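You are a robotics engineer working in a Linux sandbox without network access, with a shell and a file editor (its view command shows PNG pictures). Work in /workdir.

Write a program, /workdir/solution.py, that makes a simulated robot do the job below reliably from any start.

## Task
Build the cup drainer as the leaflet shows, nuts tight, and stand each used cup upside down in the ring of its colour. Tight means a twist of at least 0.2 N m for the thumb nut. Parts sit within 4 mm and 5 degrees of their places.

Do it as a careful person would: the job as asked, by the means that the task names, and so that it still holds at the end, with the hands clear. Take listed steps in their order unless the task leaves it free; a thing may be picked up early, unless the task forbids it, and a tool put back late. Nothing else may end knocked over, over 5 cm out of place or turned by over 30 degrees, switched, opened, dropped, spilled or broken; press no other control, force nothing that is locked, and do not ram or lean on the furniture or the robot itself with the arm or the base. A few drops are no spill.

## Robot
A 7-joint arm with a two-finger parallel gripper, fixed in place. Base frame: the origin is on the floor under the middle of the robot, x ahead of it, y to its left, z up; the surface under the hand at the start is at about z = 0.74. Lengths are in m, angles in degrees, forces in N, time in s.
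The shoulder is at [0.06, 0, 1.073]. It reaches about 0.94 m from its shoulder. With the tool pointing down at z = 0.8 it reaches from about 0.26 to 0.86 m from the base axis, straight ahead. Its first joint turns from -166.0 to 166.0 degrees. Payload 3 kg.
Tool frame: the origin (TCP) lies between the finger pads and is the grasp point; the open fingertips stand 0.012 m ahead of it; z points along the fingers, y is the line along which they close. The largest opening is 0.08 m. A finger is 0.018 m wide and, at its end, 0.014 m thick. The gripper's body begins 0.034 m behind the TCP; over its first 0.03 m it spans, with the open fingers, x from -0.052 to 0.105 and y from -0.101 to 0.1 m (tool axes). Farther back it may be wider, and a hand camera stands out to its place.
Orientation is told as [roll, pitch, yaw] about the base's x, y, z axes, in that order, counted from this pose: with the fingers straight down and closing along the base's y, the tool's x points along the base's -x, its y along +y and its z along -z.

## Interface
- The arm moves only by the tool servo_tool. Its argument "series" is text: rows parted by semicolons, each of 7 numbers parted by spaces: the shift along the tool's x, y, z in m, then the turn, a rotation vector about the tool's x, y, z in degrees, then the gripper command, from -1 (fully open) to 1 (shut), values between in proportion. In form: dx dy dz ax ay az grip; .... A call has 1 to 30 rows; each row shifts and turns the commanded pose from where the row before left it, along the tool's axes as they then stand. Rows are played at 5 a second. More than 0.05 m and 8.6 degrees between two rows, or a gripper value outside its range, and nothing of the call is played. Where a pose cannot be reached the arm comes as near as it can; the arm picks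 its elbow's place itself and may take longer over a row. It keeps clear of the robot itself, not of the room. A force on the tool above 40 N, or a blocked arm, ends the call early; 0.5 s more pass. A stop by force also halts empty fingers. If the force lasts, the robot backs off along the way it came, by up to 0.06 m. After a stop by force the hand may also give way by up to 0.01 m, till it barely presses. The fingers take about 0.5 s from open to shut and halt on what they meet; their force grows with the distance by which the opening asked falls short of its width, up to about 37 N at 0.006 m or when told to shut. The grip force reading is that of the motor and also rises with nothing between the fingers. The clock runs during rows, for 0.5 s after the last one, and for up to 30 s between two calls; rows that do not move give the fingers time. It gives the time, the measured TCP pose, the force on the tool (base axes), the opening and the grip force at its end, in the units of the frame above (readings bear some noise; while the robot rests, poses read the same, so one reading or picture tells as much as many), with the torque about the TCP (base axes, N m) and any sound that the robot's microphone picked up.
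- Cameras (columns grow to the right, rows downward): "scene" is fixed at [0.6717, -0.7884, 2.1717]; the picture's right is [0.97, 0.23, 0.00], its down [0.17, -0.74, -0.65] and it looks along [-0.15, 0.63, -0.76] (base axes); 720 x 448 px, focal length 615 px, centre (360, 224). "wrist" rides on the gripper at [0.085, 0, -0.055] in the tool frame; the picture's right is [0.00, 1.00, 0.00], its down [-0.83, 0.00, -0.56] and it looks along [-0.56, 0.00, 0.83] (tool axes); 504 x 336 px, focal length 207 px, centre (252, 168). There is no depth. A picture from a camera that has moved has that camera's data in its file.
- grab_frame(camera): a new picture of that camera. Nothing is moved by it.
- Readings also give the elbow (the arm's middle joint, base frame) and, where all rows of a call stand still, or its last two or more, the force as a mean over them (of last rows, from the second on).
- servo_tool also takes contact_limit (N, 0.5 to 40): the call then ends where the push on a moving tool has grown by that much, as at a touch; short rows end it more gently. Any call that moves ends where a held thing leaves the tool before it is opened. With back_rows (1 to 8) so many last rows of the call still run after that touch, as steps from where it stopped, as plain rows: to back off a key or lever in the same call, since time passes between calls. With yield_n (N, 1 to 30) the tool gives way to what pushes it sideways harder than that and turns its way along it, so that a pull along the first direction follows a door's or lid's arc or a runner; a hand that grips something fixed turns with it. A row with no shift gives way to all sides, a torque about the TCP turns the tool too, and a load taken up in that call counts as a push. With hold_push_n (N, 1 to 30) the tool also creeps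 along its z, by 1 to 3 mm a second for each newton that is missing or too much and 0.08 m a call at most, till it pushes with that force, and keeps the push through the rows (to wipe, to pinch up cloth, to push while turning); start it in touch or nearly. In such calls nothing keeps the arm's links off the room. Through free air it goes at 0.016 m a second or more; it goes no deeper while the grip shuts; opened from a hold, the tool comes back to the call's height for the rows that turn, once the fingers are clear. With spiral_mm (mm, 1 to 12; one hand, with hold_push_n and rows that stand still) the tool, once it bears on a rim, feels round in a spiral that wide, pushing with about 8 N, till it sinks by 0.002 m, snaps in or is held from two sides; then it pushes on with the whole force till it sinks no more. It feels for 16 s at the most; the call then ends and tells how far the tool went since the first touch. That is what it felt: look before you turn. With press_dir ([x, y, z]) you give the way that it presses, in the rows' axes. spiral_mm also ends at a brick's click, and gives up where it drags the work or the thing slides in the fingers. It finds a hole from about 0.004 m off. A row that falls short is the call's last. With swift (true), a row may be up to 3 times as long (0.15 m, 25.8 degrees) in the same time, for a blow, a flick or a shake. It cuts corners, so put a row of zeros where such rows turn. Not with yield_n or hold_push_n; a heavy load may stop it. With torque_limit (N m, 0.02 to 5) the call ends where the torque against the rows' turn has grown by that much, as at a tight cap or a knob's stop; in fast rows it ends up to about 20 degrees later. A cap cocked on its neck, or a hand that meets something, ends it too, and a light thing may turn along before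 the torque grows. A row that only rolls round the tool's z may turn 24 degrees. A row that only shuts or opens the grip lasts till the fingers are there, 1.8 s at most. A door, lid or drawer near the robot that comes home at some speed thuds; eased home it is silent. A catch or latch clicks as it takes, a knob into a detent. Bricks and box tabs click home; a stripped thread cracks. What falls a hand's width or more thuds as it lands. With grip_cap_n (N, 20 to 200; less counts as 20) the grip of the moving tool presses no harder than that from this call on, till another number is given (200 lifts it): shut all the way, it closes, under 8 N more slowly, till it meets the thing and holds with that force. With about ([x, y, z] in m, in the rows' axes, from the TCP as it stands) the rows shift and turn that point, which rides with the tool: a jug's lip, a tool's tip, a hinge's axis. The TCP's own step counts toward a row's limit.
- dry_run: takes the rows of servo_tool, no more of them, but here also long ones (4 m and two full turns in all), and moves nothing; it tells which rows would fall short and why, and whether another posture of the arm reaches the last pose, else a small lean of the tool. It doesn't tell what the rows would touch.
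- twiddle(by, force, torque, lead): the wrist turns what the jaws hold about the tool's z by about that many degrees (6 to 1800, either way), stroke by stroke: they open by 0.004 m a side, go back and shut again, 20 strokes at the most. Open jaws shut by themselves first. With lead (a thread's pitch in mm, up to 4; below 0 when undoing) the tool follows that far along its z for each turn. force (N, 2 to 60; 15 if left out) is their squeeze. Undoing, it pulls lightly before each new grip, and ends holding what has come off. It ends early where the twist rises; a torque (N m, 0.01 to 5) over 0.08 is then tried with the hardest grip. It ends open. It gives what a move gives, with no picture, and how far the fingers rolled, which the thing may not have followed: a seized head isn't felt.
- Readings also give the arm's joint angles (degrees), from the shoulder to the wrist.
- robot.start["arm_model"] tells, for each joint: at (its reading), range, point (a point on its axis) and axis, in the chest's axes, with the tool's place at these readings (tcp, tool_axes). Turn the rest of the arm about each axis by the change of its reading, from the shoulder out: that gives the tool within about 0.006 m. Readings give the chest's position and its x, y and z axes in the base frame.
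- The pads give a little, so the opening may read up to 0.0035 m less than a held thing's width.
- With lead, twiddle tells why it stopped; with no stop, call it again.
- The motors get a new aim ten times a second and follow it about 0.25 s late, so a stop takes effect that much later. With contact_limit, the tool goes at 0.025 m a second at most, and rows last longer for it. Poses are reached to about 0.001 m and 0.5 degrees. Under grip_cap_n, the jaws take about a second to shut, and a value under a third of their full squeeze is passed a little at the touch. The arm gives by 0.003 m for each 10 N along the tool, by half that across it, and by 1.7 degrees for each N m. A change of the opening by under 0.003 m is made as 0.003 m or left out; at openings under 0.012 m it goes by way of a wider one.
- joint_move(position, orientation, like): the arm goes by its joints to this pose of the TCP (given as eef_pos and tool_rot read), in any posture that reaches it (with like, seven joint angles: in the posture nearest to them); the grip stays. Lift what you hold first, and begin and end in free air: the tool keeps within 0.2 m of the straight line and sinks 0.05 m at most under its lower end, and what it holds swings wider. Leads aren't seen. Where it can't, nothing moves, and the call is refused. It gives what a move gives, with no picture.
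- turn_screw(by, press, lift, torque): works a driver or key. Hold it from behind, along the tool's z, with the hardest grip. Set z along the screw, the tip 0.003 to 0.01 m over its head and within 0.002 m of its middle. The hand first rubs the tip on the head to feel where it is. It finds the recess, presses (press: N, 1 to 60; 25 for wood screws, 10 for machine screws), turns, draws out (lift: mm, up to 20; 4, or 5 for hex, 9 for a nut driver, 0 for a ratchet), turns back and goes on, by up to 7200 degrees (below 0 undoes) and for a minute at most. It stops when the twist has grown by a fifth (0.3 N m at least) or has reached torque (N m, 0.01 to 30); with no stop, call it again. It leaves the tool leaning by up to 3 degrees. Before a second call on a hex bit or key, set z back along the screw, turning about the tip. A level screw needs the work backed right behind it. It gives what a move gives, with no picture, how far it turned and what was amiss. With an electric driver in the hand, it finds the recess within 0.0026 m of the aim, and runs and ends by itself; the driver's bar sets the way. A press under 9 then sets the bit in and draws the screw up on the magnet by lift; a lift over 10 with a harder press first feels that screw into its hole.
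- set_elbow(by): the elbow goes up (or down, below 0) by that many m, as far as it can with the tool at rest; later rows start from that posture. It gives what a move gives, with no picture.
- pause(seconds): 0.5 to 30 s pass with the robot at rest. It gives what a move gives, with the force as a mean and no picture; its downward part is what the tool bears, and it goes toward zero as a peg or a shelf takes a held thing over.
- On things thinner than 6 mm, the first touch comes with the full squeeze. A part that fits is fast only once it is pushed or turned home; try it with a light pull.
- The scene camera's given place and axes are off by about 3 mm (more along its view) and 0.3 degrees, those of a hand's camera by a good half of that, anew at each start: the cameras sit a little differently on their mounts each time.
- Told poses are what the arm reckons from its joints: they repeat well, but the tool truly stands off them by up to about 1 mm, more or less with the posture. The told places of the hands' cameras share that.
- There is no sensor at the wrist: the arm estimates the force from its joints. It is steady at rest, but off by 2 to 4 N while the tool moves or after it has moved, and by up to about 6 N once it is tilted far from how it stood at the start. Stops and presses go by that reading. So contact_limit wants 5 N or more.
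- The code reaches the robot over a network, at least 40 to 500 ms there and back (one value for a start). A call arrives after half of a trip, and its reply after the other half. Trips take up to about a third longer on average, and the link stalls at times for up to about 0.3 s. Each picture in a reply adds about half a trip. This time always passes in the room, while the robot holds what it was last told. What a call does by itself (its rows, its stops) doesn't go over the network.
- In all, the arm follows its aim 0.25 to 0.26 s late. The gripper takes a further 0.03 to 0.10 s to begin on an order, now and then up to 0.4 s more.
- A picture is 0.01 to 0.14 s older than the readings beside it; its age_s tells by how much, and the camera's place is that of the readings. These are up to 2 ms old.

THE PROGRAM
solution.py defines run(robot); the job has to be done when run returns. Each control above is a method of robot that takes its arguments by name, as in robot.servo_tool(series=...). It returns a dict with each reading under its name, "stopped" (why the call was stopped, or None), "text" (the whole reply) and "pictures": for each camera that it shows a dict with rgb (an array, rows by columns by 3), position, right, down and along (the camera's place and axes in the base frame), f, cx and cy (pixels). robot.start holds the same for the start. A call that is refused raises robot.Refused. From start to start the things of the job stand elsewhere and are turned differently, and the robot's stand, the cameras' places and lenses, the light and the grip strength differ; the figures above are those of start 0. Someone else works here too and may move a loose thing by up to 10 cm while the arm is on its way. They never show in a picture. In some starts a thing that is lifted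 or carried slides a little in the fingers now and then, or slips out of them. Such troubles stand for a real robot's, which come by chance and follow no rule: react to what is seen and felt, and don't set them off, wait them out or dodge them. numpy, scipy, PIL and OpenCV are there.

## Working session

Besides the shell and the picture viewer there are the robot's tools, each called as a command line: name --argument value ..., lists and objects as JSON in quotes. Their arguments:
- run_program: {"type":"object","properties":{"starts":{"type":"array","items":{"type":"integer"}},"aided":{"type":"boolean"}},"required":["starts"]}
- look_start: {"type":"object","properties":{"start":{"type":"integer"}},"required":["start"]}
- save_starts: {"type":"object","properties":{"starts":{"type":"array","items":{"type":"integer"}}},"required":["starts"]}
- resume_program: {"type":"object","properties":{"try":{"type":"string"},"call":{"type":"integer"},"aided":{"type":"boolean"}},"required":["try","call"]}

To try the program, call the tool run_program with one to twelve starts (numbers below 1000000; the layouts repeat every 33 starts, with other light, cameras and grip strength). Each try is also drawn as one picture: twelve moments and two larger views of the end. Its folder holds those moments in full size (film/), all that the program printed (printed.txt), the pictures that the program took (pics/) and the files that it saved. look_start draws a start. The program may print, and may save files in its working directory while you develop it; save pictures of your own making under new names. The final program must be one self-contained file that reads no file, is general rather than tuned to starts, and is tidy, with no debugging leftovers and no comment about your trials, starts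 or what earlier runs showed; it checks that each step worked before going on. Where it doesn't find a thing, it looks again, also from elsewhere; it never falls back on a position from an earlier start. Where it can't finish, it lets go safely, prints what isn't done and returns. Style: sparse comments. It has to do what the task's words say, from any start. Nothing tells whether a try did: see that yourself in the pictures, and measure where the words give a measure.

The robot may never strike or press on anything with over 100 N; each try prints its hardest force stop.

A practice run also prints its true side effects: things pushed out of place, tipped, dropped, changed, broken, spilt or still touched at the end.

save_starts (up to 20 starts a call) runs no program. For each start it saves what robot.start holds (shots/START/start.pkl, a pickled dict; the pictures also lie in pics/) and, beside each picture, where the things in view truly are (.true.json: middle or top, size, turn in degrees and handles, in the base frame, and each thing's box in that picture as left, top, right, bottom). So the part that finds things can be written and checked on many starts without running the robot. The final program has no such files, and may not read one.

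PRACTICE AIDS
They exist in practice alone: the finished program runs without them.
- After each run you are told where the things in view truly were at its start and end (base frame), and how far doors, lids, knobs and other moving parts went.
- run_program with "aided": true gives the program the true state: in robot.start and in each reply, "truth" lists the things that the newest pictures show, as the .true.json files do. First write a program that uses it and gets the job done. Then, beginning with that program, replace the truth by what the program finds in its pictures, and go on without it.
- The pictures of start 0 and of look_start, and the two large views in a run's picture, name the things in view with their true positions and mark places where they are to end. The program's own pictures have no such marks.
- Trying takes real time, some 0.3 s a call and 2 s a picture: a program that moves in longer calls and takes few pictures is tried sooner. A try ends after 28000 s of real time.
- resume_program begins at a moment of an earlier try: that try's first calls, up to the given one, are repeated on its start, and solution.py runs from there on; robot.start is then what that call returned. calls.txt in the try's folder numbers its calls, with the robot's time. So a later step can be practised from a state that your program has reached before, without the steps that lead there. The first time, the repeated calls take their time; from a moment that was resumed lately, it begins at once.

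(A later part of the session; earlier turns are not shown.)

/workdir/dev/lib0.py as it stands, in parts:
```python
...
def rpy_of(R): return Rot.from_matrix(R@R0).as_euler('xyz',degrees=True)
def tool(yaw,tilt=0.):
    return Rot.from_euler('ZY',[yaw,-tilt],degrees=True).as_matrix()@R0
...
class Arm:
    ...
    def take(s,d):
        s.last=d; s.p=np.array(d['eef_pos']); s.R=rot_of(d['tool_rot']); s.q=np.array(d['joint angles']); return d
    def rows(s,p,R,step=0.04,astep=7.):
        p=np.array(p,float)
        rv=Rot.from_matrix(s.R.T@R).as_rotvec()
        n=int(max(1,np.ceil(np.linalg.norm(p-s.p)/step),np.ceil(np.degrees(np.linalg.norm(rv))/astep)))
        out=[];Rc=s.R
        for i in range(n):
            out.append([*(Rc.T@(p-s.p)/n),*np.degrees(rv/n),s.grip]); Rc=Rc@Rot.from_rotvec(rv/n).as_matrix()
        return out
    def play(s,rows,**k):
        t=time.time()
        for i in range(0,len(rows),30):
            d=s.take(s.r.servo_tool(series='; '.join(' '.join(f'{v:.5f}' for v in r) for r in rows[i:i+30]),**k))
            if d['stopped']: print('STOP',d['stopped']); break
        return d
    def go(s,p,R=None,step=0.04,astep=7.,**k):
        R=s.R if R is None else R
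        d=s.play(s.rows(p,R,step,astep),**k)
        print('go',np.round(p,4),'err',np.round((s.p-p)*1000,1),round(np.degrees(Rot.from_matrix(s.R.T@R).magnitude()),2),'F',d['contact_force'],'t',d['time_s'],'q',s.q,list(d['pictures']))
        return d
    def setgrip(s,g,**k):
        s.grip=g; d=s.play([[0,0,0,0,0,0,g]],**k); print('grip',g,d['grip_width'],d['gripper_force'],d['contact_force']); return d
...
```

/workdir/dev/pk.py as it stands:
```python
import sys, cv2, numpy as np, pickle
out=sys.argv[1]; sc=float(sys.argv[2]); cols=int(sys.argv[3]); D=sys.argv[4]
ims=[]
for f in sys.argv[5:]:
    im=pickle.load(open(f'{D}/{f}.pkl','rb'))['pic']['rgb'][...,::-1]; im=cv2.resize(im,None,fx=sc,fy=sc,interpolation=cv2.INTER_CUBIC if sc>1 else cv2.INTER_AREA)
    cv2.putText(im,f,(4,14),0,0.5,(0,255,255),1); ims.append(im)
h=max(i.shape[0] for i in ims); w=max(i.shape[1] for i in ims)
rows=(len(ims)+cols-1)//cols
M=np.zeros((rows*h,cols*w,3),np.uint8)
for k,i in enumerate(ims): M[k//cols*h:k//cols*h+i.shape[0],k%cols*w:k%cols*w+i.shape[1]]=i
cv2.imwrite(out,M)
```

View /workdir/view/m.png

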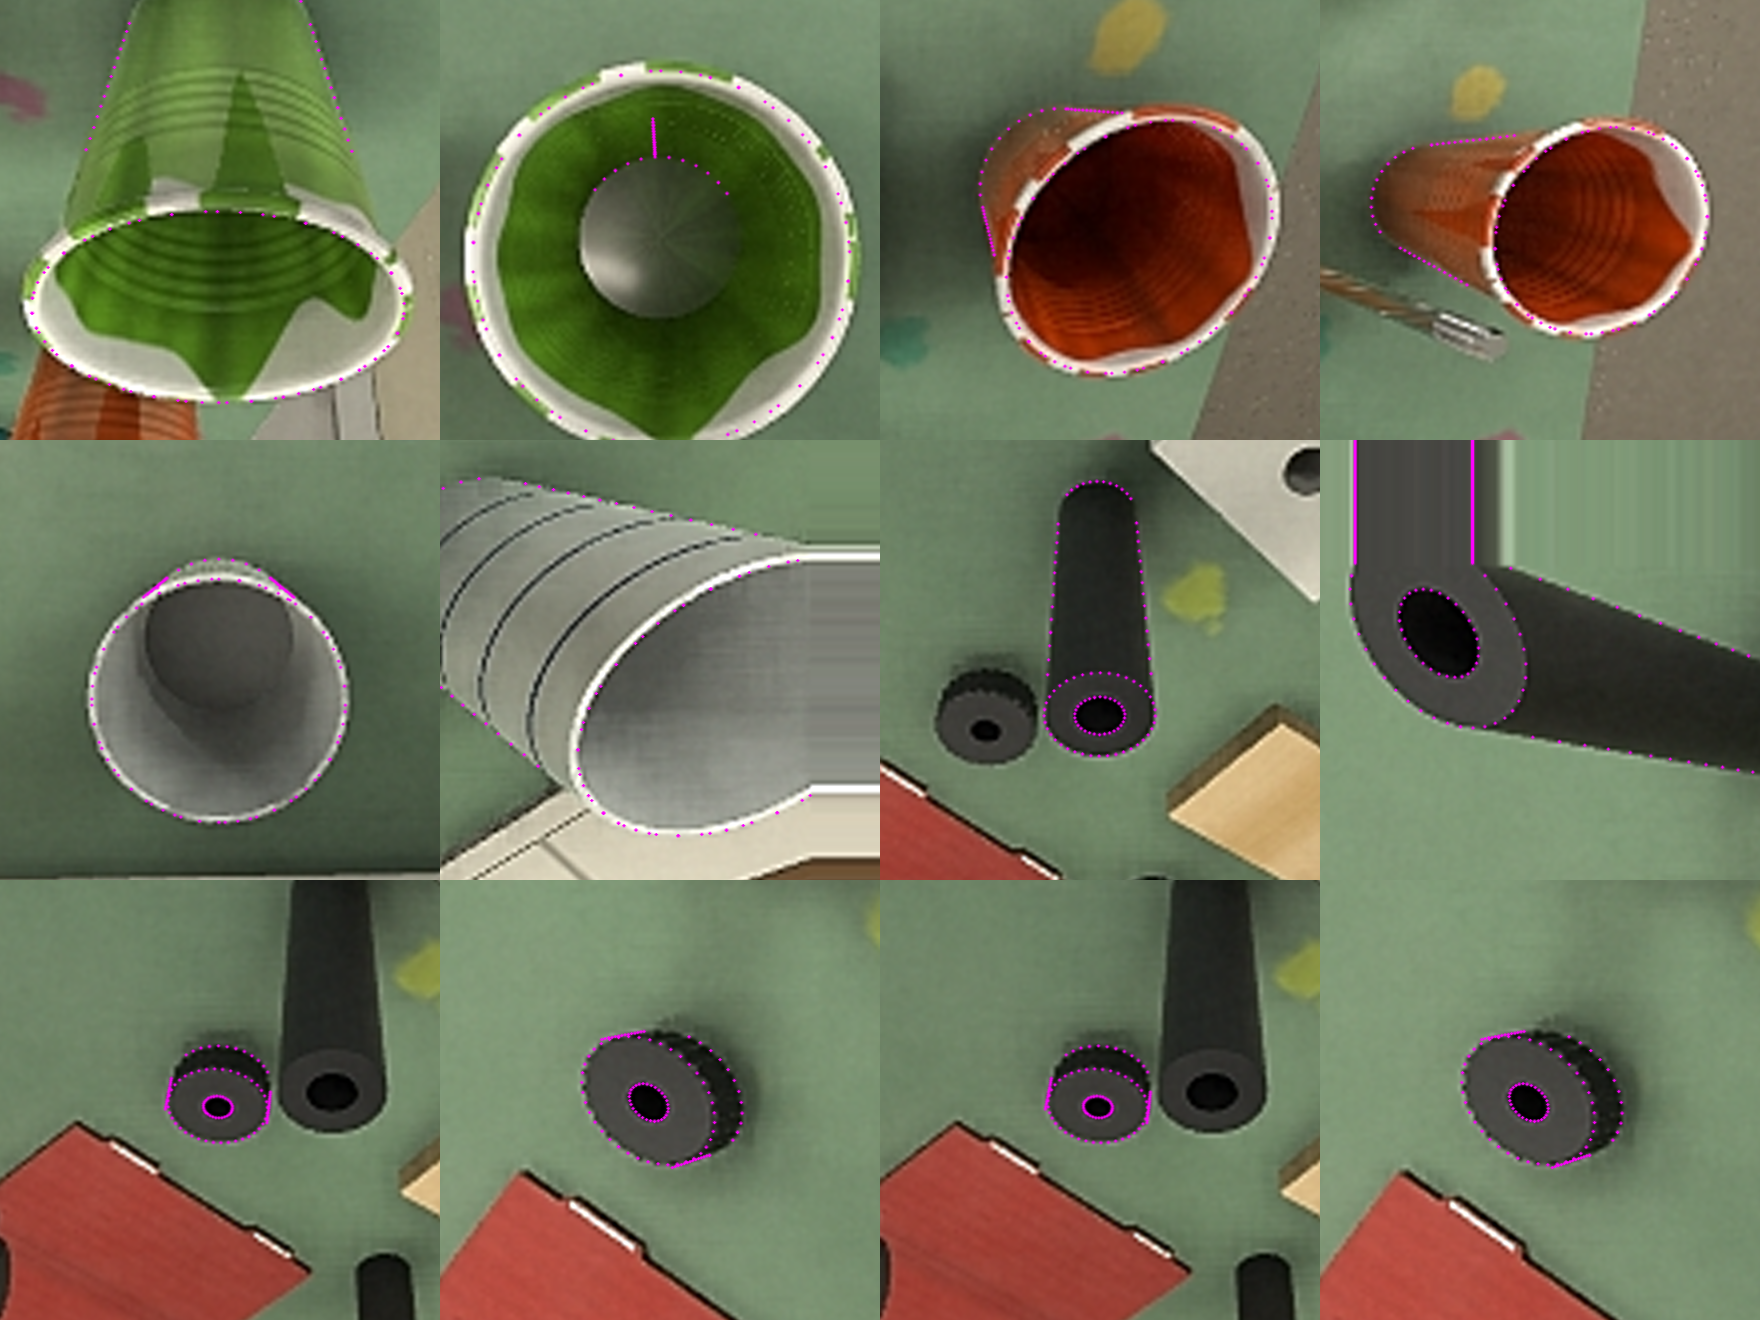

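View /workdir/view/m2.png

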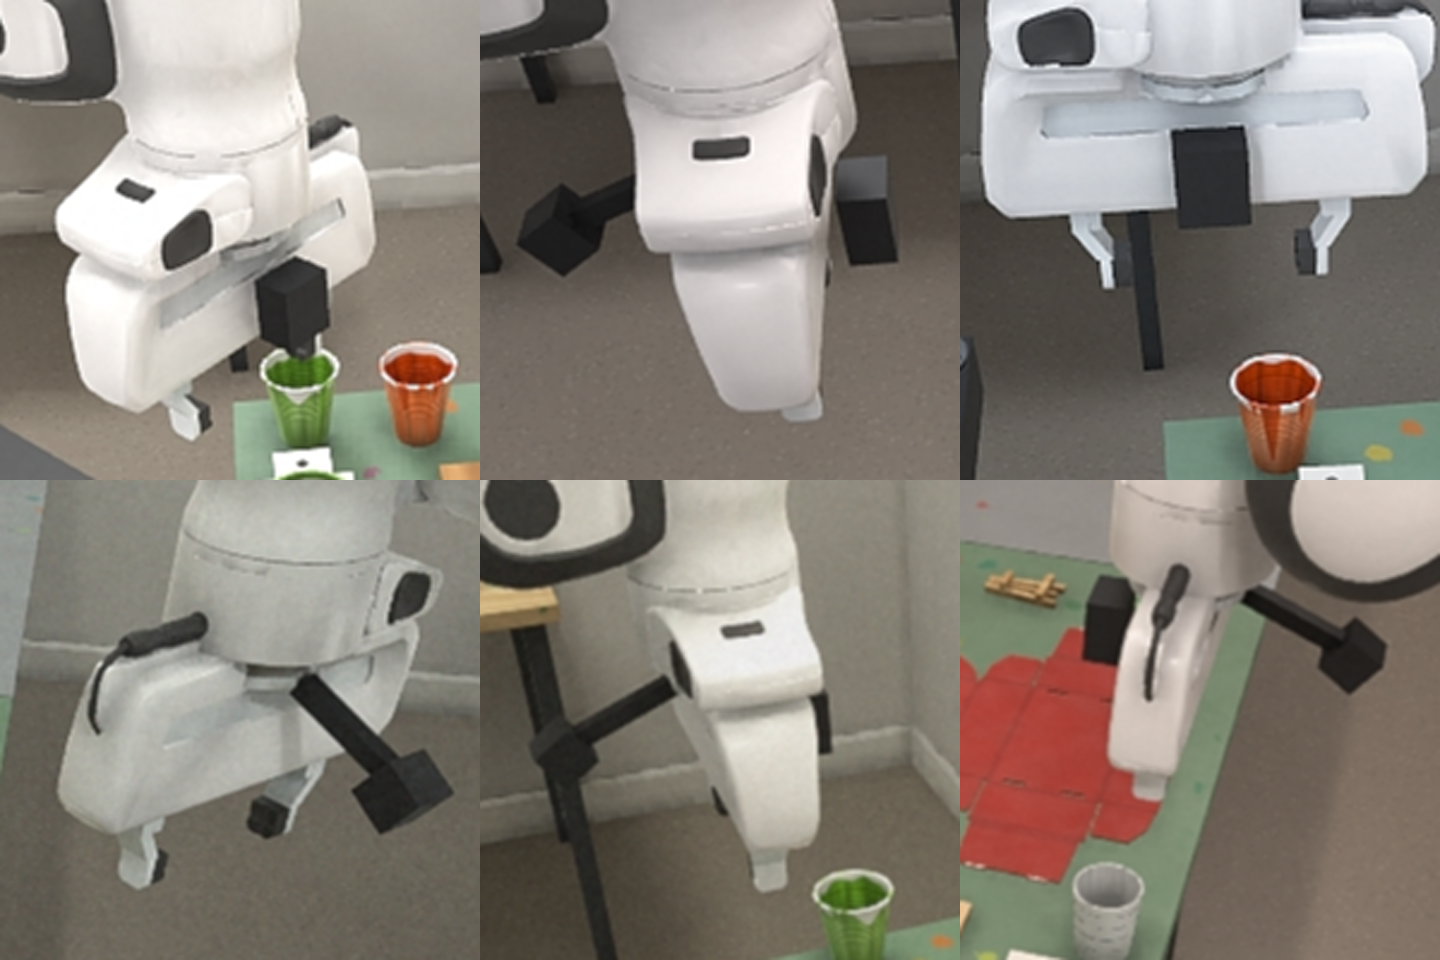

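```bash
cd /workdir; cat >> dev/lib0.py <<'E'
    def settle(s,n=2):
        d=s.play([[0,0,0,0,0,0,s.grip]]*n); print('  settle',np.round(s.p,4),d['tool_rot'],d['contact_force'],d['ft_torque'],d['grip_width'],d['gripper_force']); return d
    def exact(s,p,R=None,**k):
        R=s.R if R is None else R
        s.play(s.rows(p,R,0.03,6)+[[0,0,0,0,0,0,s.grip]]*2)
        s.play(s.rows(p,R)+[[0,0,0,0,0,0,s.grip]]*1)
        print('exact',np.round(p,4),'err',np.round((s.p-p)*1000,1),round(np.degrees(Rot.from_matrix(s.R.T@R).magnitude()),2),s.last['contact_force'],s.last['grip_width'])
    def jm(s,p,R,like=None):
        k={} if like is None else dict(like=list(map(float,like)))
        d=s.take(s.r.joint_move(position=[float(v) for v in p],orientation=[float(v) for v in rpy_of(R)],**k))
        print('jm',np.round(p,4),'err',np.round((s.p-p)*1000,1),round(np.degrees(Rot.from_matrix(s.R.T@R).magnitude()),2),'t',d['time_s'],'q',s.q,d['stopped']); return d
    def width(s,w,**k): return s.setgrip(float(np.clip(1-w/0.04,-1,1)),**k)
def tr(d,name):
    for t in d.get('truth') or []:
        if name in t['name']: print('   T',t['name'],t['centre'],'yaw',t['yaw'],'tilt',t['tilt'],t['foot_top_z'])
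E
cat dev/lib0.py > solution.py; cat >> solution.py <<'E'
B=np.array([0.4812,0.3964,0]); A=np.radians(-45.06); U=np.array([np.cos(A),np.sin(A),0]); Z=np.array([0,0,1.])
def run(robot):
    a=Arm(robot)
    def see(name,what):
        d=robot.grab_frame(camera='wrist'); pickle.dump({'pic':dict(d['pictures']['wrist']),'p':a.p,'R':a.R,'truth':d.get('truth')},open(name+'.pkl','wb')); tr(d,what)
    k=np.array([0.632,0.4425,0])
    a.jm(k+Z*0.95,tool(45),like=[38,30,0,80,0,70,-10]); print(a.last['text'])
    a.settle(); a.settle()
    a.go(k+Z*0.83); a.settle(1); a.settle(1); a.settle(1)
    a.go(a.p+[0.0003,0,0]); a.settle(1)
    a.go(a.p+[0.0003,0,0]); a.settle(1)
    a.exact(k+Z*0.80,tool(45))
    a.setgrip(1.); a.settle()
    see('k0','beaker')
    a.go(k+Z*0.93); a.settle(); see('k1','beaker')
    a.go(B+Z*0.93); a.exact(B+Z*0.835,tool(45)); see('k2','beaker')
    a.go(B+Z*0.815,contact_limit=5); print(a.last['text']); a.settle()
    a.width(0.08); a.go(B+Z*0.95); see('k3','beaker')
    for i,(s,sg) in enumerate((([0.532,0.1655,0],1),([0.684,0.186,0],-1))):
        s=np.array(s); a.go(s+Z*0.95,tool(0)); a.width(0.04); a.exact(s+Z*0.812,tool(0)); see(f's{i}0','spacer')
        a.setgrip(1.); a.go(s+Z*0.99); a.settle()
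        r=B+U*0.142*sg
        a.go(r+Z*0.99,tool(45)); a.exact(r+Z*0.970,tool(45)); see(f's{i}1','spacer')
        a.go(r+Z*0.95,contact_limit=6); print(a.last['text']); a.settle()
        if a.p[2]<0.955: a.go(r+Z*0.868,contact_limit=8); a.settle()
        see(f's{i}2','spacer')
        a.width(0.03); print(a.last['text']); a.go(r+Z*0.98); see(f's{i}3','spacer')
E
```

```text
(no output)
```

run_program --starts '[3]' --aided true

```text
start 3: the program ran to its end; ended at 83 s after 68 calls; force stops 0; side effects: none; picture: runs/006_start3/film.png
truly, at the start (base frame, m): catch beaker middle [0.632, 0.442, 0.775], turned -157.0 degrees; drain hopper middle [0.397, 0.304, 0.765], turned -44.0 degrees; spacer tube middle [0.532, 0.165, 0.777], turned -55.0 degrees; spacer tube middle [0.684, 0.186, 0.777], turned 48.0 degrees; used orange cup middle [0.308, 0.548, 0.78], turned -140.0 degrees; used teal cup middle [0.442, 0.617, 0.78], turned -94.0 degrees; used green cup middle [0.214, 0.458, 0.78], turned 122.0 degrees; thumb nut middle [0.639, 0.274, 0.757], turned 152.0 degrees; thumb nut middle [0.591, 0.135, 0.747], turned -44.0 degrees
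truly, at the end (base frame, m): catch beaker middle [0.48, 0.396, 0.795], turned -157.0 degrees; drain hopper middle [0.397, 0.304, 0.765], turned -44.0 degrees; spacer tube middle [0.581, 0.296, 0.797], turned -11.0 degrees; spacer tube middle [0.38, 0.496, 0.797], turned 90.0 degrees; used orange cup middle [0.308, 0.548, 0.78], turned -140.0 degrees; used teal cup middle [0.442, 0.617, 0.78], turned -94.0 degrees; used green cup middle [0.214, 0.458, 0.78], turned 122.0 degrees; thumb nut middle [0.639, 0.274, 0.757], turned 152.0 degrees; thumb nut middle [0.591, 0.135, 0.747], turned -44.0 degrees; drainer leaflet middle [0.701, 0.618, 0.873], turned -44.0 degrees; peg board middle [0.67, 0.278, 0.753], turned -38.0 degrees
truly, parts that move: red mailer left inner wall turns from 90 (shut) to 0 (open) degrees: 0 at the start, 0 to 0 on the way, 0 at the end; red mailer left lid wing turns from 90 (shut) to 0 (open) degrees: 0 at the start, 0 to 0 on the way, 0 at the end; red mailer left back ear turns from 90 (shut) to 0 (open) degrees: 0 at the start, 0 to 0 on the way, 0 at the end; red mailer left wall top turns from 90 (shut) to 0 (open) degrees: 0 at the start, 0 to 0 on the way, 0 at the end; red mailer left outer wall turns from 90 (shut) to 0 (open) degrees: -0 at the start, -0 to -0 on the way, -0 at the end; red mailer lid turns from 90 (shut) to 0 (open) degrees: -0 at the start, -0 to -0 on the way, -0 at the end; red mailer left front ear turns from 90 (shut) to 0 (open) degrees: -0 at the start, -0 to -0 on the way, -0 at the end; red mailer back wall turns from 90 (shut) to 0 (open) degrees: -0 at the start, -0 to -0 on the way, -0 at the end
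T spacer tube [0.581, 0.296, 0.797] yaw -11.0 tilt 0 [0.76, 0.835]
   T spacer tube [0.684, 0.186, 0.777] yaw 48.0 tilt 0 [0.74, 0.815]
grip 1.0 0.0186 43.0 [1.0, 1.4, 0.1]
go [0.684 0.186 0.99 ] err [-0.7  0.7 -0.4] 0.14 F [0.5, 1.3, -0.3] t 66.0 q [ 37.3  23.9 -23.4 100.2  10.7  58.5   9.9] []
  settle [0.6833 0.1866 0.9901] [-0.2, 0.2, 0.1] [0.2, 0.9, 0.1] [0.04, 0.17, -0.04] 0.0186 42.7
go [0.3809 0.4969 0.99  ] err [ 1.4  1.  -0.9] 0.3 F [2.5, 1.5, 0.7] t 70.0 q [ 59.7  12.6  -2.7 114.7   0.4  52.6  12. ] []
exact [0.3809 0.4969 0.97  ] err [-0.4  0.7  0.1] 0.58 [2.9, 1.9, 0.4] 0.0186
   T spacer tube [0.581, 0.296, 0.797] yaw -11.0 tilt 0 [0.76, 0.835]
   T spacer tube [0.38, 0.498, 0.936] yaw 91.0 tilt 1 [0.898, 0.974]
go [0.3809 0.4969 0.95  ] err [ 0.4 -0.3 -0.4] 0.1 F [2.3, 1.7, 2.7] t 74.1 q [ 62.1  15.6  -5.3 116.9   2.6  47.5  10. ] []
time_s: 74.1
eef_pos: [0.3813, 0.4966, 0.9496]
tool_rot: [0.5, 0.1, 45.3]
contact_force: [2.3, 1.7, 2.7]
ft_torque: [-0.05, 0.39, 0.04]
grip_width: 0.0186
gripper_force: 43.3
joint angles: [62.1, 15.6, -5.3, 116.9, 2.6, 47.5, 10.0]
elbow: [0.1439, 0.1419, 1.355]
joints allow a turn about the tool's z of: [110.0, -230.0]
chest position: [-0.0001, -0.0001, 1.0731]
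chest axes: [[1.0, 0.0, 0.0], [0.0, 1.0, 0.0], [0.0, 0.0, 1.0]]
  settle [0.3813 0.4966 0.9499] [0.5, 0.0, 45.3] [2.2, 1.9, 2.7] [0.0, 0.39, 0.04] 0.0186 42.9
go [0.3809 0.4969 0.868 ] err [ 0.1 -0.7  0. ] 0.0 F [1.9, 0.6, 2.3] t 79.2 q [ 61.1  23.9  -4.1 118.6   3.5  37.6   9.3] []
  settle [0.3809 0.4962 0.8681] [0.5, 0.0, 45.3] [1.9, 0.8, 2.2] [0.05, 0.25, 0.02] 0.0186 43.3
   T spacer tube [0.581, 0.296, 0.797] yaw -11.0 tilt 0 [0.76, 0.835]
   T spacer tube [0.38, 0.497, 0.834] yaw 91.0 tilt 1 [0.796, 0.871]
grip 0.25 0.0297 0.1 [1.9, 0.8, 2.4]
time_s: 81.6
eef_pos: [0.3809, 0.4962, 0.8681]
tool_rot: [0.5, 0.0, 45.3]
contact_force: [1.9, 0.8, 2.4]
mean force: [1.89, 0.8, 2.31]
ft_torque: [0.06, 0.25, 0.03]
grip_width: 0.0297
gripper_force: 0.1
joint angles: [61.1, 23.9, -4.1, 118.6, 3.5, 37.6, 9.3]
elbow: [0.163, 0.175, 1.329]
joints allow a turn about the tool's z of: [140.0, -260.0]
chest position: [-0.0001, -0.0001, 1.0731]
chest axes: [[1.0, 0.0, 0.0], [0.0, 1.0, 0.0], [0.0, 0.0, 1.0]]
go [0.3809 0.4969 0.98  ] err [-0.1  0.4 -0.2] 0.0 F [2.1, 1.5, -0.1] t 82.8 q [ 60.7  13.1  -3.8 115.5   1.7  51.3  10.7] []
   T spacer tube [0.581, 0.296, 0.797] yaw -11.0 tilt 0 [0.76, 0.835]
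   T spacer tube [0.38, 0.496, 0.797] yaw 90.0 tilt 0 [0.76, 0.835]
```

```bash
cd /workdir; grep -v '^chest\|^elbow\|^joint' runs/006_start3/printed.txt | head -90 | cut -c1-170;  python3 dev/pk.py view/m.png 1.0 3 runs/006_start3 k0 k2 k3 s00 s01 s02
```

```text
jm [0.632  0.4425 0.95  ] err [ 0.1  0.1 -0.2] 0.24 t 2.5 q [ 44.2  38.3  -8.5  81.1   6.2  61.  -10.4] None
time_s: 2.5
eef_pos: [0.6321, 0.4426, 0.9498]
tool_rot: [0.1, -0.1, 44.8]
contact_force: [2.6, 1.7, 1.8]
ft_torque: [-0.12, 0.37, -0.02]
grip_width: 0.0801
gripper_force: 0.0
  settle [0.632  0.4426 0.9501] [0.1, -0.1, 44.8] [2.7, 1.7, 1.9] [-0.07, 0.4, -0.01] 0.0801 0.1
  settle [0.632  0.4426 0.9501] [0.1, -0.1, 44.8] [2.7, 1.7, 1.9] [-0.07, 0.41, -0.01] 0.0801 0.1
go [0.632  0.4425 0.83  ] err [ 0.5 -0.7  0.7] 0.1 F [2.1, -0.3, 1.2] t 6.1 q [ 43.   48.   -6.8  82.7   6.7  49.5 -10.7] []
  settle [0.6321 0.4419 0.8305] [0.0, -0.1, 44.8] [2.1, -0.4, 1.1] [0.1, 0.35, -0.07] 0.0801 0.2
  settle [0.6321 0.4419 0.8305] [0.0, -0.1, 44.8] [2.2, -0.4, 1.1] [0.1, 0.35, -0.06] 0.0801 0.0
  settle [0.6321 0.4419 0.8305] [0.0, -0.1, 44.8] [2.1, -0.4, 1.1] [0.09, 0.35, -0.06] 0.0801 0.1
go [0.6324 0.4419 0.8305] err [-0.3  0.   0. ] 0.0 F [2.1, -0.4, 1.0] t 9.6 q [ 43.   48.   -6.8  82.8   6.7  49.5 -10.7] []
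  settle [0.6321 0.4419 0.8305] [0.0, -0.1, 44.8] [2.2, -0.4, 1.1] [0.1, 0.35, -0.06] 0.0801 0.0
go [0.6324 0.4419 0.8305] err [-0.3  0.   0. ] 0.0 F [2.1, -0.4, 1.1] t 11.4 q [ 43.   48.   -6.8  82.8   6.7  49.5 -10.7] []
  settle [0.6321 0.4419 0.8305] [0.0, -0.1, 44.8] [2.1, -0.4, 1.0] [0.1, 0.36, -0.06] 0.0801 0.0
exact [0.632  0.4425 0.8   ] err [0.  0.4 0.6] 0.22 [1.8, -0.5, 0.7] 0.0801
grip 1.0 0.0558 42.9 [1.0, 0.1, 3.0]
  settle [0.6322 0.4431 0.8006] [0.1, 0.1, 44.8] [1.0, 0.1, 3.1] [0.0, 0.17, 0.0] 0.0558 43.4
   T catch beaker [0.631, 0.443, 0.775] yaw -157.0 tilt 0 [0.74, 0.811]
go [0.632  0.4425 0.93  ] err [-0.7 -0.5 -1. ] 0.1 F [1.3, 2.8, 0.0] t 19.2 q [42.7 39.5 -6.5 81.9  5.  59.1 -9.7] []
  settle [0.6314 0.4422 0.9292] [0.1, 0.1, 44.8] [1.3, 2.7, 0.3] [-0.18, 0.23, -0.06] 0.0558 43.0
   T catch beaker [0.63, 0.442, 0.904] yaw -157.0 tilt 0 [0.869, 0.939]
go [0.4812 0.3964 0.93  ] err [ 0.8 -0.2 -0.2] 0.1 F [2.1, 1.4, 0.5] t 22.0 q [ 48.2  15.7  -5.2 120.2   2.2  44.3  -3.1] []
exact [0.4812 0.3964 0.835 ] err [-0.1  0.7  0.1] 0.55 [2.5, 0.2, 1.5] 0.0558
   T catch beaker [0.48, 0.397, 0.81] yaw -157.0 tilt 0 [0.775, 0.845]
STOP stopped in row 1: the force on the tool changed by as much as was asked; the commanded pose now lies on the row's line, as far along as the tool got
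go [0.4812 0.3964 0.815 ] err [0.  0.  5.4] 0.0 F [1.3, -0.5, 3.5] t 26.8 q [ 49.7  28.2  -6.2 120.8   4.7  31.4  -4.5] []
time_s: 26.8
eef_pos: [0.4812, 0.3964, 0.8204]
tool_rot: [-0.5, 0.1, 44.8]
contact_force: [1.3, -0.5, 3.5]
ft_torque: [0.15, 0.36, 0.04]
grip_width: 0.0558
gripper_force: 43.2
stopped in row 1: the force on the tool changed by as much as was asked; the commanded pose now lies on the row's line, as far along as the tool got
  settle [0.4813 0.3964 0.8204] [-0.5, 0.1, 44.8] [1.5, -0.1, 2.6] [0.14, 0.35, 0.04] 0.0558 43.3
grip -1.0 0.0798 0.0 [1.5, -0.1, 2.4]
go [0.4812 0.3964 0.95  ] err [ 0.6 -0.8  0.3] 0.28 F [2.6, -0.7, 0.2] t 30.5 q [ 49.8  13.8  -6.8 119.5   1.8  47.1  -2.8] []
   T catch beaker [0.48, 0.396, 0.795] yaw -157.0 tilt 0 [0.76, 0.83]
go [0.532  0.1655 0.95  ] err [ 0.  -0.4 -0.9] 0.5 F [2.5, -0.2, 0.8] t 33.0 q [ 37.4   2.  -18.2 136.    1.6  41.9  18.3] []
grip 0.0 0.0399 0.0 [2.8, -0.2, 0.5]
exact [0.532  0.1655 0.812 ] err [ 0.  -0.1 -0.2] 0.1 [2.0, 1.6, 0.8] 0.0399
   T spacer tube [0.532, 0.165, 0.777] yaw -55.0 tilt 0 [0.74, 0.815]
   T spacer tube [0.684, 0.186, 0.777] yaw 48.0 tilt 0 [0.74, 0.815]
grip 1.0 0.0195 42.7 [2.2, 1.7, 2.3]
go [0.532  0.1655 0.99  ] err [ 0.6  0.8 -0.7] 0.17 F [1.6, 1.7, 0.6] t 40.3 q [ 40.1  -2.  -20.6 133.8  -1.   48.   20.2] []
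  settle [0.5325 0.1661 0.9894] [0.0, -0.1, -0.1] [1.7, 1.5, 0.8] [0.01, 0.27, -0.09] 0.0195 42.4
go [0.5815 0.2959 0.99  ] err [-0.1  0.3 -0.1] 0.2 F [1.3, 0.8, 0.9] t 43.6 q [ 41.6  14.  -12.7 113.1   3.8  53.4 -17.7] []
exact [0.5815 0.2959 0.97  ] err [0.1 0.  0.1] 0.46 [0.6, 0.8, 0.4] 0.0195
   T spacer tube [0.581, 0.296, 0.935] yaw -10.0 tilt 1 [0.897, 0.972]
   T spacer tube [0.684, 0.186, 0.777] yaw 48.0 tilt 0 [0.74, 0.815]
go [0.5815 0.2959 0.95  ] err [ 0.3 -0.2 -0.5] 0.0 F [1.6, 0.4, 0.9] t 47.7 q [ 41.   17.4 -12.  114.6   4.7  48.9 -18.5] []
time_s: 47.7
eef_pos: [0.5818, 0.2957, 0.9495]
tool_rot: [0.1, 0.4, 44.8]
contact_force: [1.6, 0.4, 0.9]
ft_torque: [0.02, 0.31, -0.05]
grip_width: 0.0195
gripper_force: 42.7
  settle [0.5818 0.2958 0.9498] [0.1, 0.4, 44.8] [1.6, 0.4, 0.8] [0.02, 0.31, -0.06] 0.0195 43.0
go [0.5815 0.2959 0.868 ] err [ 0.2  0.2 -0.1] 0.0 F [1.1, 0.3, 2.4] t 52.7 q [ 41.3  25.7 -12.  116.1   8.2  39.4 -20.7] []
  settle [0.5815 0.2961 0.8678] [0.1, 0.4, 44.8] [1.0, 0.2, 2.5] [0.05, 0.31, -0.04] 0.0195 43.2
   T spacer tube [0.581, 0.296, 0.833] yaw -10.0 tilt 1 [0.795, 0.87]
   T spacer tube [0.684, 0.186, 0.777] yaw 48.0 tilt 0 [0.74, 0.815]
grip 0.25 0.0306 0.1 [1.0, 0.2, 2.7]
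time_s: 55.1
eef_pos: [0.5816, 0.2961, 0.8679]
tool_rot: [0.1, 0.4, 44.8]
contact_force: [1.0, 0.2, 2.7]
mean force: [1.06, 0.18, 2.66]
ft_torque: [0.05, 0.33, -0.04]
grip_width: 0.0306
gripper_force: 0.1
go [0.5815 0.2959 0.98  ] err [-0.1 -0.6  0.3] 0.0 F [1.3, -0.2, 0.0] t 56.5 q [ 41.8  14.8 -12.9 113.3   4.1  52.7 -18.1] []
   T spacer tube [0.581, 0.296, 0.797] yaw -11.0 tilt 0 [0.76, 0.835]
   T spacer tube [0.684, 0.186, 0.777] yaw 48.0 tilt 0 [0.74, 0.815]
go [0.684 0.186 0.95 ] err [ 0.   0.6 -0.7] 0.44 F [2.7, 1.5, 0.3] t 58.8 q [ 36.7  27.  -22.7 102.   13.1  53.8   8.3] []
grip 0.0 0.0405 0.1 [2.6, 1.7, 0.7]
exact [0.684 0.186 0.812] err [ 0.  -0.5  0.2] 0.3 [1.0, 1.4, 0.0] 0.0405
   T spacer tube [0.581, 0.296, 0.797] yaw -11.0 tilt 0 [0.76, 0.835]
   T spacer tube [0.684, 0.186, 0.777] yaw 48.0 tilt 0 [0.74, 0.815]
grip 1.0 0.0186 43.0 [1.0, 1.4, 0.1]
go [0.684 0.186 0.99 ] err [-0.7  0.7 -0.4] 0.14 F [0.5, 1.3, -0.3] t 66.0 q [ 37.3  23.9 -23.4 100.2  10.7  58.5   9.9] []
  settle [0.6833 0.1866 0.9901] [-0.2, 0.2, 0.1] [0.2, 0.9, 0.1] [0.04, 0.17, -0.04] 0.0186 42.7
go [0.3809 0.4969 0.99  ] err [ 1.4  1.  -0.9] 0.3 F [2.5, 1.5, 0.7] t 70.0 q [ 59.7  12.6  -2.7 114.7   0.4  52.6  12. ] []
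exact [0.3809 0.4969 0.97  ] err [-0.4  0.7  0.1] 0.58 [2.9, 1.9, 0.4] 0.0186
   T spacer tube [0.581, 0.296, 0.797] yaw -11.0 tilt 0 [0.76, 0.835]
```

View /workdir/view/m.png

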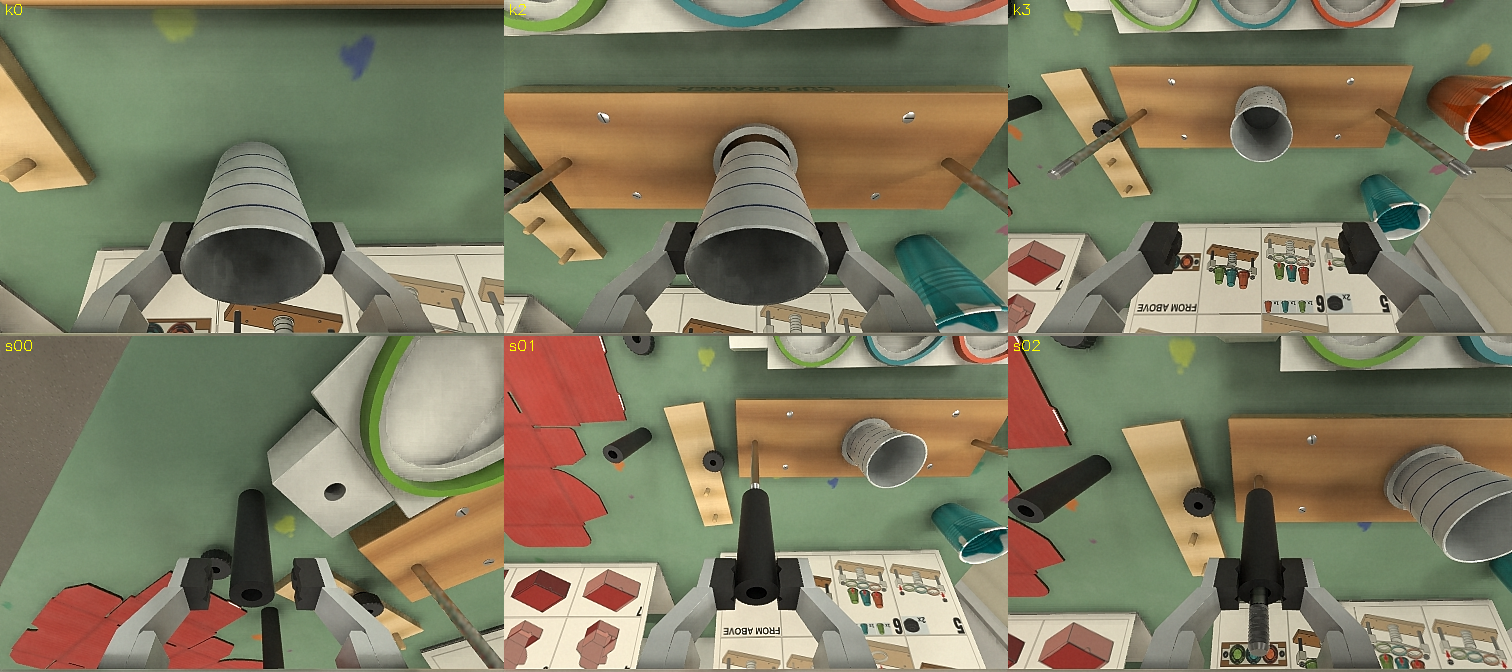

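```bash
cd /workdir; tail -2 runs/006_start3/calls.txt; cat dev/lib0.py > solution.py; cat >> solution.py <<'E'
B=np.array([0.4812,0.3964,0]); A=np.radians(-45.06); U=np.array([np.cos(A),np.sin(A),0]); Z=np.array([0,0,1.])
def run(robot):
    a=Arm(robot); a.grip=0.25
    def see(name,what):
        d=robot.grab_frame(camera='wrist'); pickle.dump({'pic':dict(d['pictures']['wrist']),'p':a.p,'R':a.R,'truth':d.get('truth')},open(name+'.pkl','wb')); tr(d,what)
    p0=a.p.copy()
    for i in range(8):
        a.play([[0,0.0003,0,0,0,0,a.grip]]); print(i,np.round(a.R.T@(a.p-p0)*1000,1),a.last['tool_rot'])
    H=np.array([0.3977,0.3048,0]); ha=np.radians(-44.15); hu=np.array([np.cos(ha),np.sin(ha),0])
    for name,g,yaw,w,z in (('notch',H-hu*0.041,135.85,0.066,0.7955),('web',H-hu*0.041,45.85,0.04,0.786)):
        a.go(g+Z*0.98,tool(yaw)); a.width(w); a.exact(g+Z*0.815,tool(yaw)); see(name+'0','hopper')
        a.go(g+Z*z,contact_limit=5); a.settle()
        a.setgrip(1.); a.settle(); see(name+'1','hopper'); z0=a.p.copy()
        a.go(a.p+Z*0.03,step=0.01); a.settle(); see(name+'2','hopper')
        a.take(robot.pause(seconds=10)); see(name+'3','hopper')
        a.go(z0,contact_limit=8); a.width(w); a.go(g+Z*0.98); see(name+'4','hopper')
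E
```

```text
67 82.8 s servo_tool
68 83.0 s grab_frame
```

resume_program --try "006_start3" --call 68 --aided true

```text
start 3: the program ran to its end; ended at 154 s after 46 calls; force stops 0; side effects: none; picture: runs/007_start3/film.png
truly, at the start (base frame, m): catch beaker middle [0.632, 0.442, 0.775], turned -157.0 degrees; drain hopper middle [0.397, 0.304, 0.765], turned -44.0 degrees; spacer tube middle [0.532, 0.165, 0.777], turned -55.0 degrees; spacer tube middle [0.684, 0.186, 0.777], turned 48.0 degrees; used orange cup middle [0.308, 0.548, 0.78], turned -140.0 degrees; used teal cup middle [0.442, 0.617, 0.78], turned -94.0 degrees; used green cup middle [0.214, 0.458, 0.78], turned 122.0 degrees; thumb nut middle [0.639, 0.274, 0.757], turned 152.0 degrees; thumb nut middle [0.591, 0.135, 0.747], turned -44.0 degrees
truly, at the end (base frame, m): catch beaker middle [0.48, 0.396, 0.795], turned -157.0 degrees; drain hopper middle [0.396, 0.305, 0.765], turned -44.0 degrees; spacer tube middle [0.581, 0.296, 0.797], turned -11.0 degrees; spacer tube middle [0.38, 0.496, 0.797], turned 90.0 degrees; used orange cup middle [0.308, 0.548, 0.78], turned -140.0 degrees; used teal cup middle [0.442, 0.617, 0.78], turned -94.0 degrees; used green cup middle [0.214, 0.458, 0.78], turned 122.0 degrees; thumb nut middle [0.639, 0.274, 0.757], turned 152.0 degrees; thumb nut middle [0.591, 0.135, 0.747], turned -44.0 degrees; peg board middle [0.67, 0.278, 0.753], turned -38.0 degrees; red mailer left inner wall middle [0.666, 0.105, 0.741], turned to 0.0 degrees (shut 90.0, open 0.0)
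truly, parts that move: red mailer left inner wall turns from 90 (shut) to 0 (open) degrees: 0 at the start, 0 to 0 on the way, 0 at the end; red mailer left lid wing turns from 90 (shut) to 0 (open) degrees: 0 at the start, 0 to 0 on the way, 0 at the end; red mailer left back ear turns from 90 (shut) to 0 (open) degrees: 0 at the start, 0 to 0 on the way, 0 at the end; red mailer left wall top turns from 90 (shut) to 0 (open) degrees: 0 at the start, 0 to 0 on the way, 0 at the end; red mailer left outer wall turns from 90 (shut) to 0 (open) degrees: -0 at the start, -0 to -0 on the way, -0 at the end; red mailer left front ear turns from 90 (shut) to 0 (open) degrees: -0 at the start, -0 to -0 on the way, -0 at the end
[2.2, -0.3, 0.8] [0.04, 0.34, 0.02] 0.0657 0.0
grip 1.0 0.0495 42.7 [2.1, -0.1, 0.4]
  settle [0.3677 0.3331 0.7957] [0.0, -0.4, 135.9] [2.2, 0.2, 0.3] [0.12, 0.29, -0.01] 0.0495 42.5
   T drain hopper [0.397, 0.305, 0.765] yaw -44.0 tilt 0 [0.74, 0.79]
go [0.3677 0.3331 0.8257] err [-0.6  0.1 -0.1] 0.0 F [1.3, 0.6, -1.7] t 105.1 q [ 54.2  13.1  -6.1 146.2   5.1  20.8 -92.4] []
  settle [0.3672 0.3333 0.8256] [0.0, -0.4, 135.9] [1.5, 0.6, -1.5] [0.02, 0.31, -0.09] 0.0495 42.8
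   T drain hopper [0.396, 0.305, 0.795] yaw -44.0 tilt 0 [0.77, 0.82]
   T drain hopper [0.396, 0.305, 0.795] yaw -44.0 tilt 0 [0.77, 0.82]
go [0.3677 0.3331 0.7957] err [0.5 0.  0.3] 0.37 F [1.6, 1.6, -1.2] t 119.3 q [ 53.2  18.3  -4.9 145.3   5.7  16.4 -92.8] []
grip -0.6500000000000001 0.0666 0.0 [1.7, 1.2, 0.3]
go [0.3683 0.3334 0.98  ] err [-1.   0.2  0.1] 0.0 F [0.6, 1.2, 1.8] t 122.0 q [ 52.8  -8.7  -5.5 143.3  -1.   45.2 -87.7] []
   T drain hopper [0.397, 0.305, 0.765] yaw -44.0 tilt 0 [0.74, 0.79]
go [0.3683 0.3334 0.98  ] err [ 1.1 -0.2  0.1] 0.47 F [0.7, 0.2, 1.0] t 125.5 q [ 4.830e+01 -8.500e+00 -1.200e+00  1.431e+02 -1.000e-01  4.530e+01
  1.700e+00] []
grip 0.0 0.0405 0.0 [0.9, 0.1, 1.0]
exact [0.3683 0.3334 0.815 ] err [ 0.4 -0.2 -0.9] 0.56 [2.2, 3.6, 0.8] 0.0405
   T drain hopper [0.397, 0.305, 0.765] yaw -44.0 tilt 0 [0.74, 0.79]
go [0.3683 0.3334 0.786 ] err [-0.3  0.1  0.9] 0.1 F [1.2, 1.2, -0.4] t 132.0 q [ 50.1  19.9  -2.4 144.6   1.8  15.9   0.5] []
  settle [0.3679 0.3335 0.7871] [-0.3, 0.3, 45.7] [1.3, 1.2, -0.3] [0.05, 0.28, 0.02] 0.0405 0.0
grip 1.0 0.0195 43.1 [0.5, 0.3, -1.3]
  settle [0.368  0.3335 0.7864] [-0.2, 0.3, 45.7] [0.4, 0.1, -1.3] [-0.06, -0.11, -0.01] 0.0195 42.9
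   T drain hopper [0.397, 0.305, 0.765] yaw -44.0 tilt 0 [0.74, 0.79]
go [0.368  0.3335 0.8164] err [-0.1 -0.2  0. ] 0.1 F [1.7, 1.2, -1.2] t 137.0 q [ 50.1  14.7  -2.5 145.6   1.4  20.1   0.7] []
  settle [0.3679 0.3334 0.8163] [-0.2, 0.4, 45.7] [1.7, 1.1, -1.3] [0.02, 0.32, -0.09] 0.0195 43.3
   T drain hopper [0.396, 0.305, 0.795] yaw -44.0 tilt 0 [0.77, 0.82]
   T drain hopper [0.396, 0.305, 0.795] yaw -44.0 tilt 0 [0.77, 0.82]
go [0.368  0.3335 0.7864] err [-0.5  0.4  0.1] 0.41 F [0.7, -0.4, -0.5] t 151.1 q [ 49.7  19.9  -2.  144.8   1.5  15.3   0.7] []
grip 0.0 0.0396 0.1 [0.7, -0.4, 1.3]
go [0.3683 0.3334 0.98  ] err [1.2 0.4 0.5] 0.14 F [1.7, 0.6, 1.3] t 153.9 q [ 48.9  -8.5  -1.7 143.   -0.7  45.4   2.1] []
   T drain hopper [0.396, 0.305, 0.765] yaw -44.0 tilt 0 [0.74, 0.79]
```

```bash
cd /workdir; head -16 runs/007_start3/printed.txt | cut -c1-170;  python3 dev/pk.py view/m.png 1.4 2 runs/007_start3 notch0 notch3 web0 web3
```

```text
0 [0.1 0.2 0.3] [0.5, 0.0, 45.3]
1 [-0.4  1.2  0.4] [0.5, 0.0, 45.3]
2 [-0.4  1.1  0.4] [0.5, 0.0, 45.3]
3 [-0.4  1.1  0.4] [0.5, 0.0, 45.3]
4 [-0.4  1.1  0.4] [0.5, 0.0, 45.3]
5 [-0.7  2.1  0.4] [0.5, 0.0, 45.3]
6 [-0.8  2.   0.4] [0.5, 0.0, 45.3]
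7 [0.1 2.6 0.2] [0.5, 0.0, 45.3]
go [0.3683 0.3334 0.98  ] err [-0.2 -0.3  0.3] 0.32 F [3.0, 1.5, 1.0] t 93.6 q [ 52.1  -8.5  -4.8 143.   -1.2  45.8 -87.7] []
grip -0.6500000000000001 0.0657 0.1 [3.0, 1.5, 0.6]
exact [0.3683 0.3334 0.815 ] err [ 0.4  0.5 -0.2] 0.23 [3.7, 0.5, 2.3] 0.0657
   T drain hopper [0.397, 0.304, 0.765] yaw -44.0 tilt 0 [0.74, 0.79]
go [0.3683 0.3334 0.7955] err [-0.7 -0.5  0.1] 0.1 F [2.3, -0.4, 0.8] t 99.7 q [ 54.3  18.4  -5.9 145.1   6.2  16.9 -93. ] []
  settle [0.3677 0.3329 0.7957] [0.2, 0.1, 135.8] [2.2, -0.3, 0.8] [0.04, 0.34, 0.02] 0.0657 0.0
grip 1.0 0.0495 42.7 [2.1, -0.1, 0.4]
  settle [0.3677 0.3331 0.7957] [0.0, -0.4, 135.9] [2.2, 0.2, 0.3] [0.12, 0.29, -0.01] 0.0495 42.5
```

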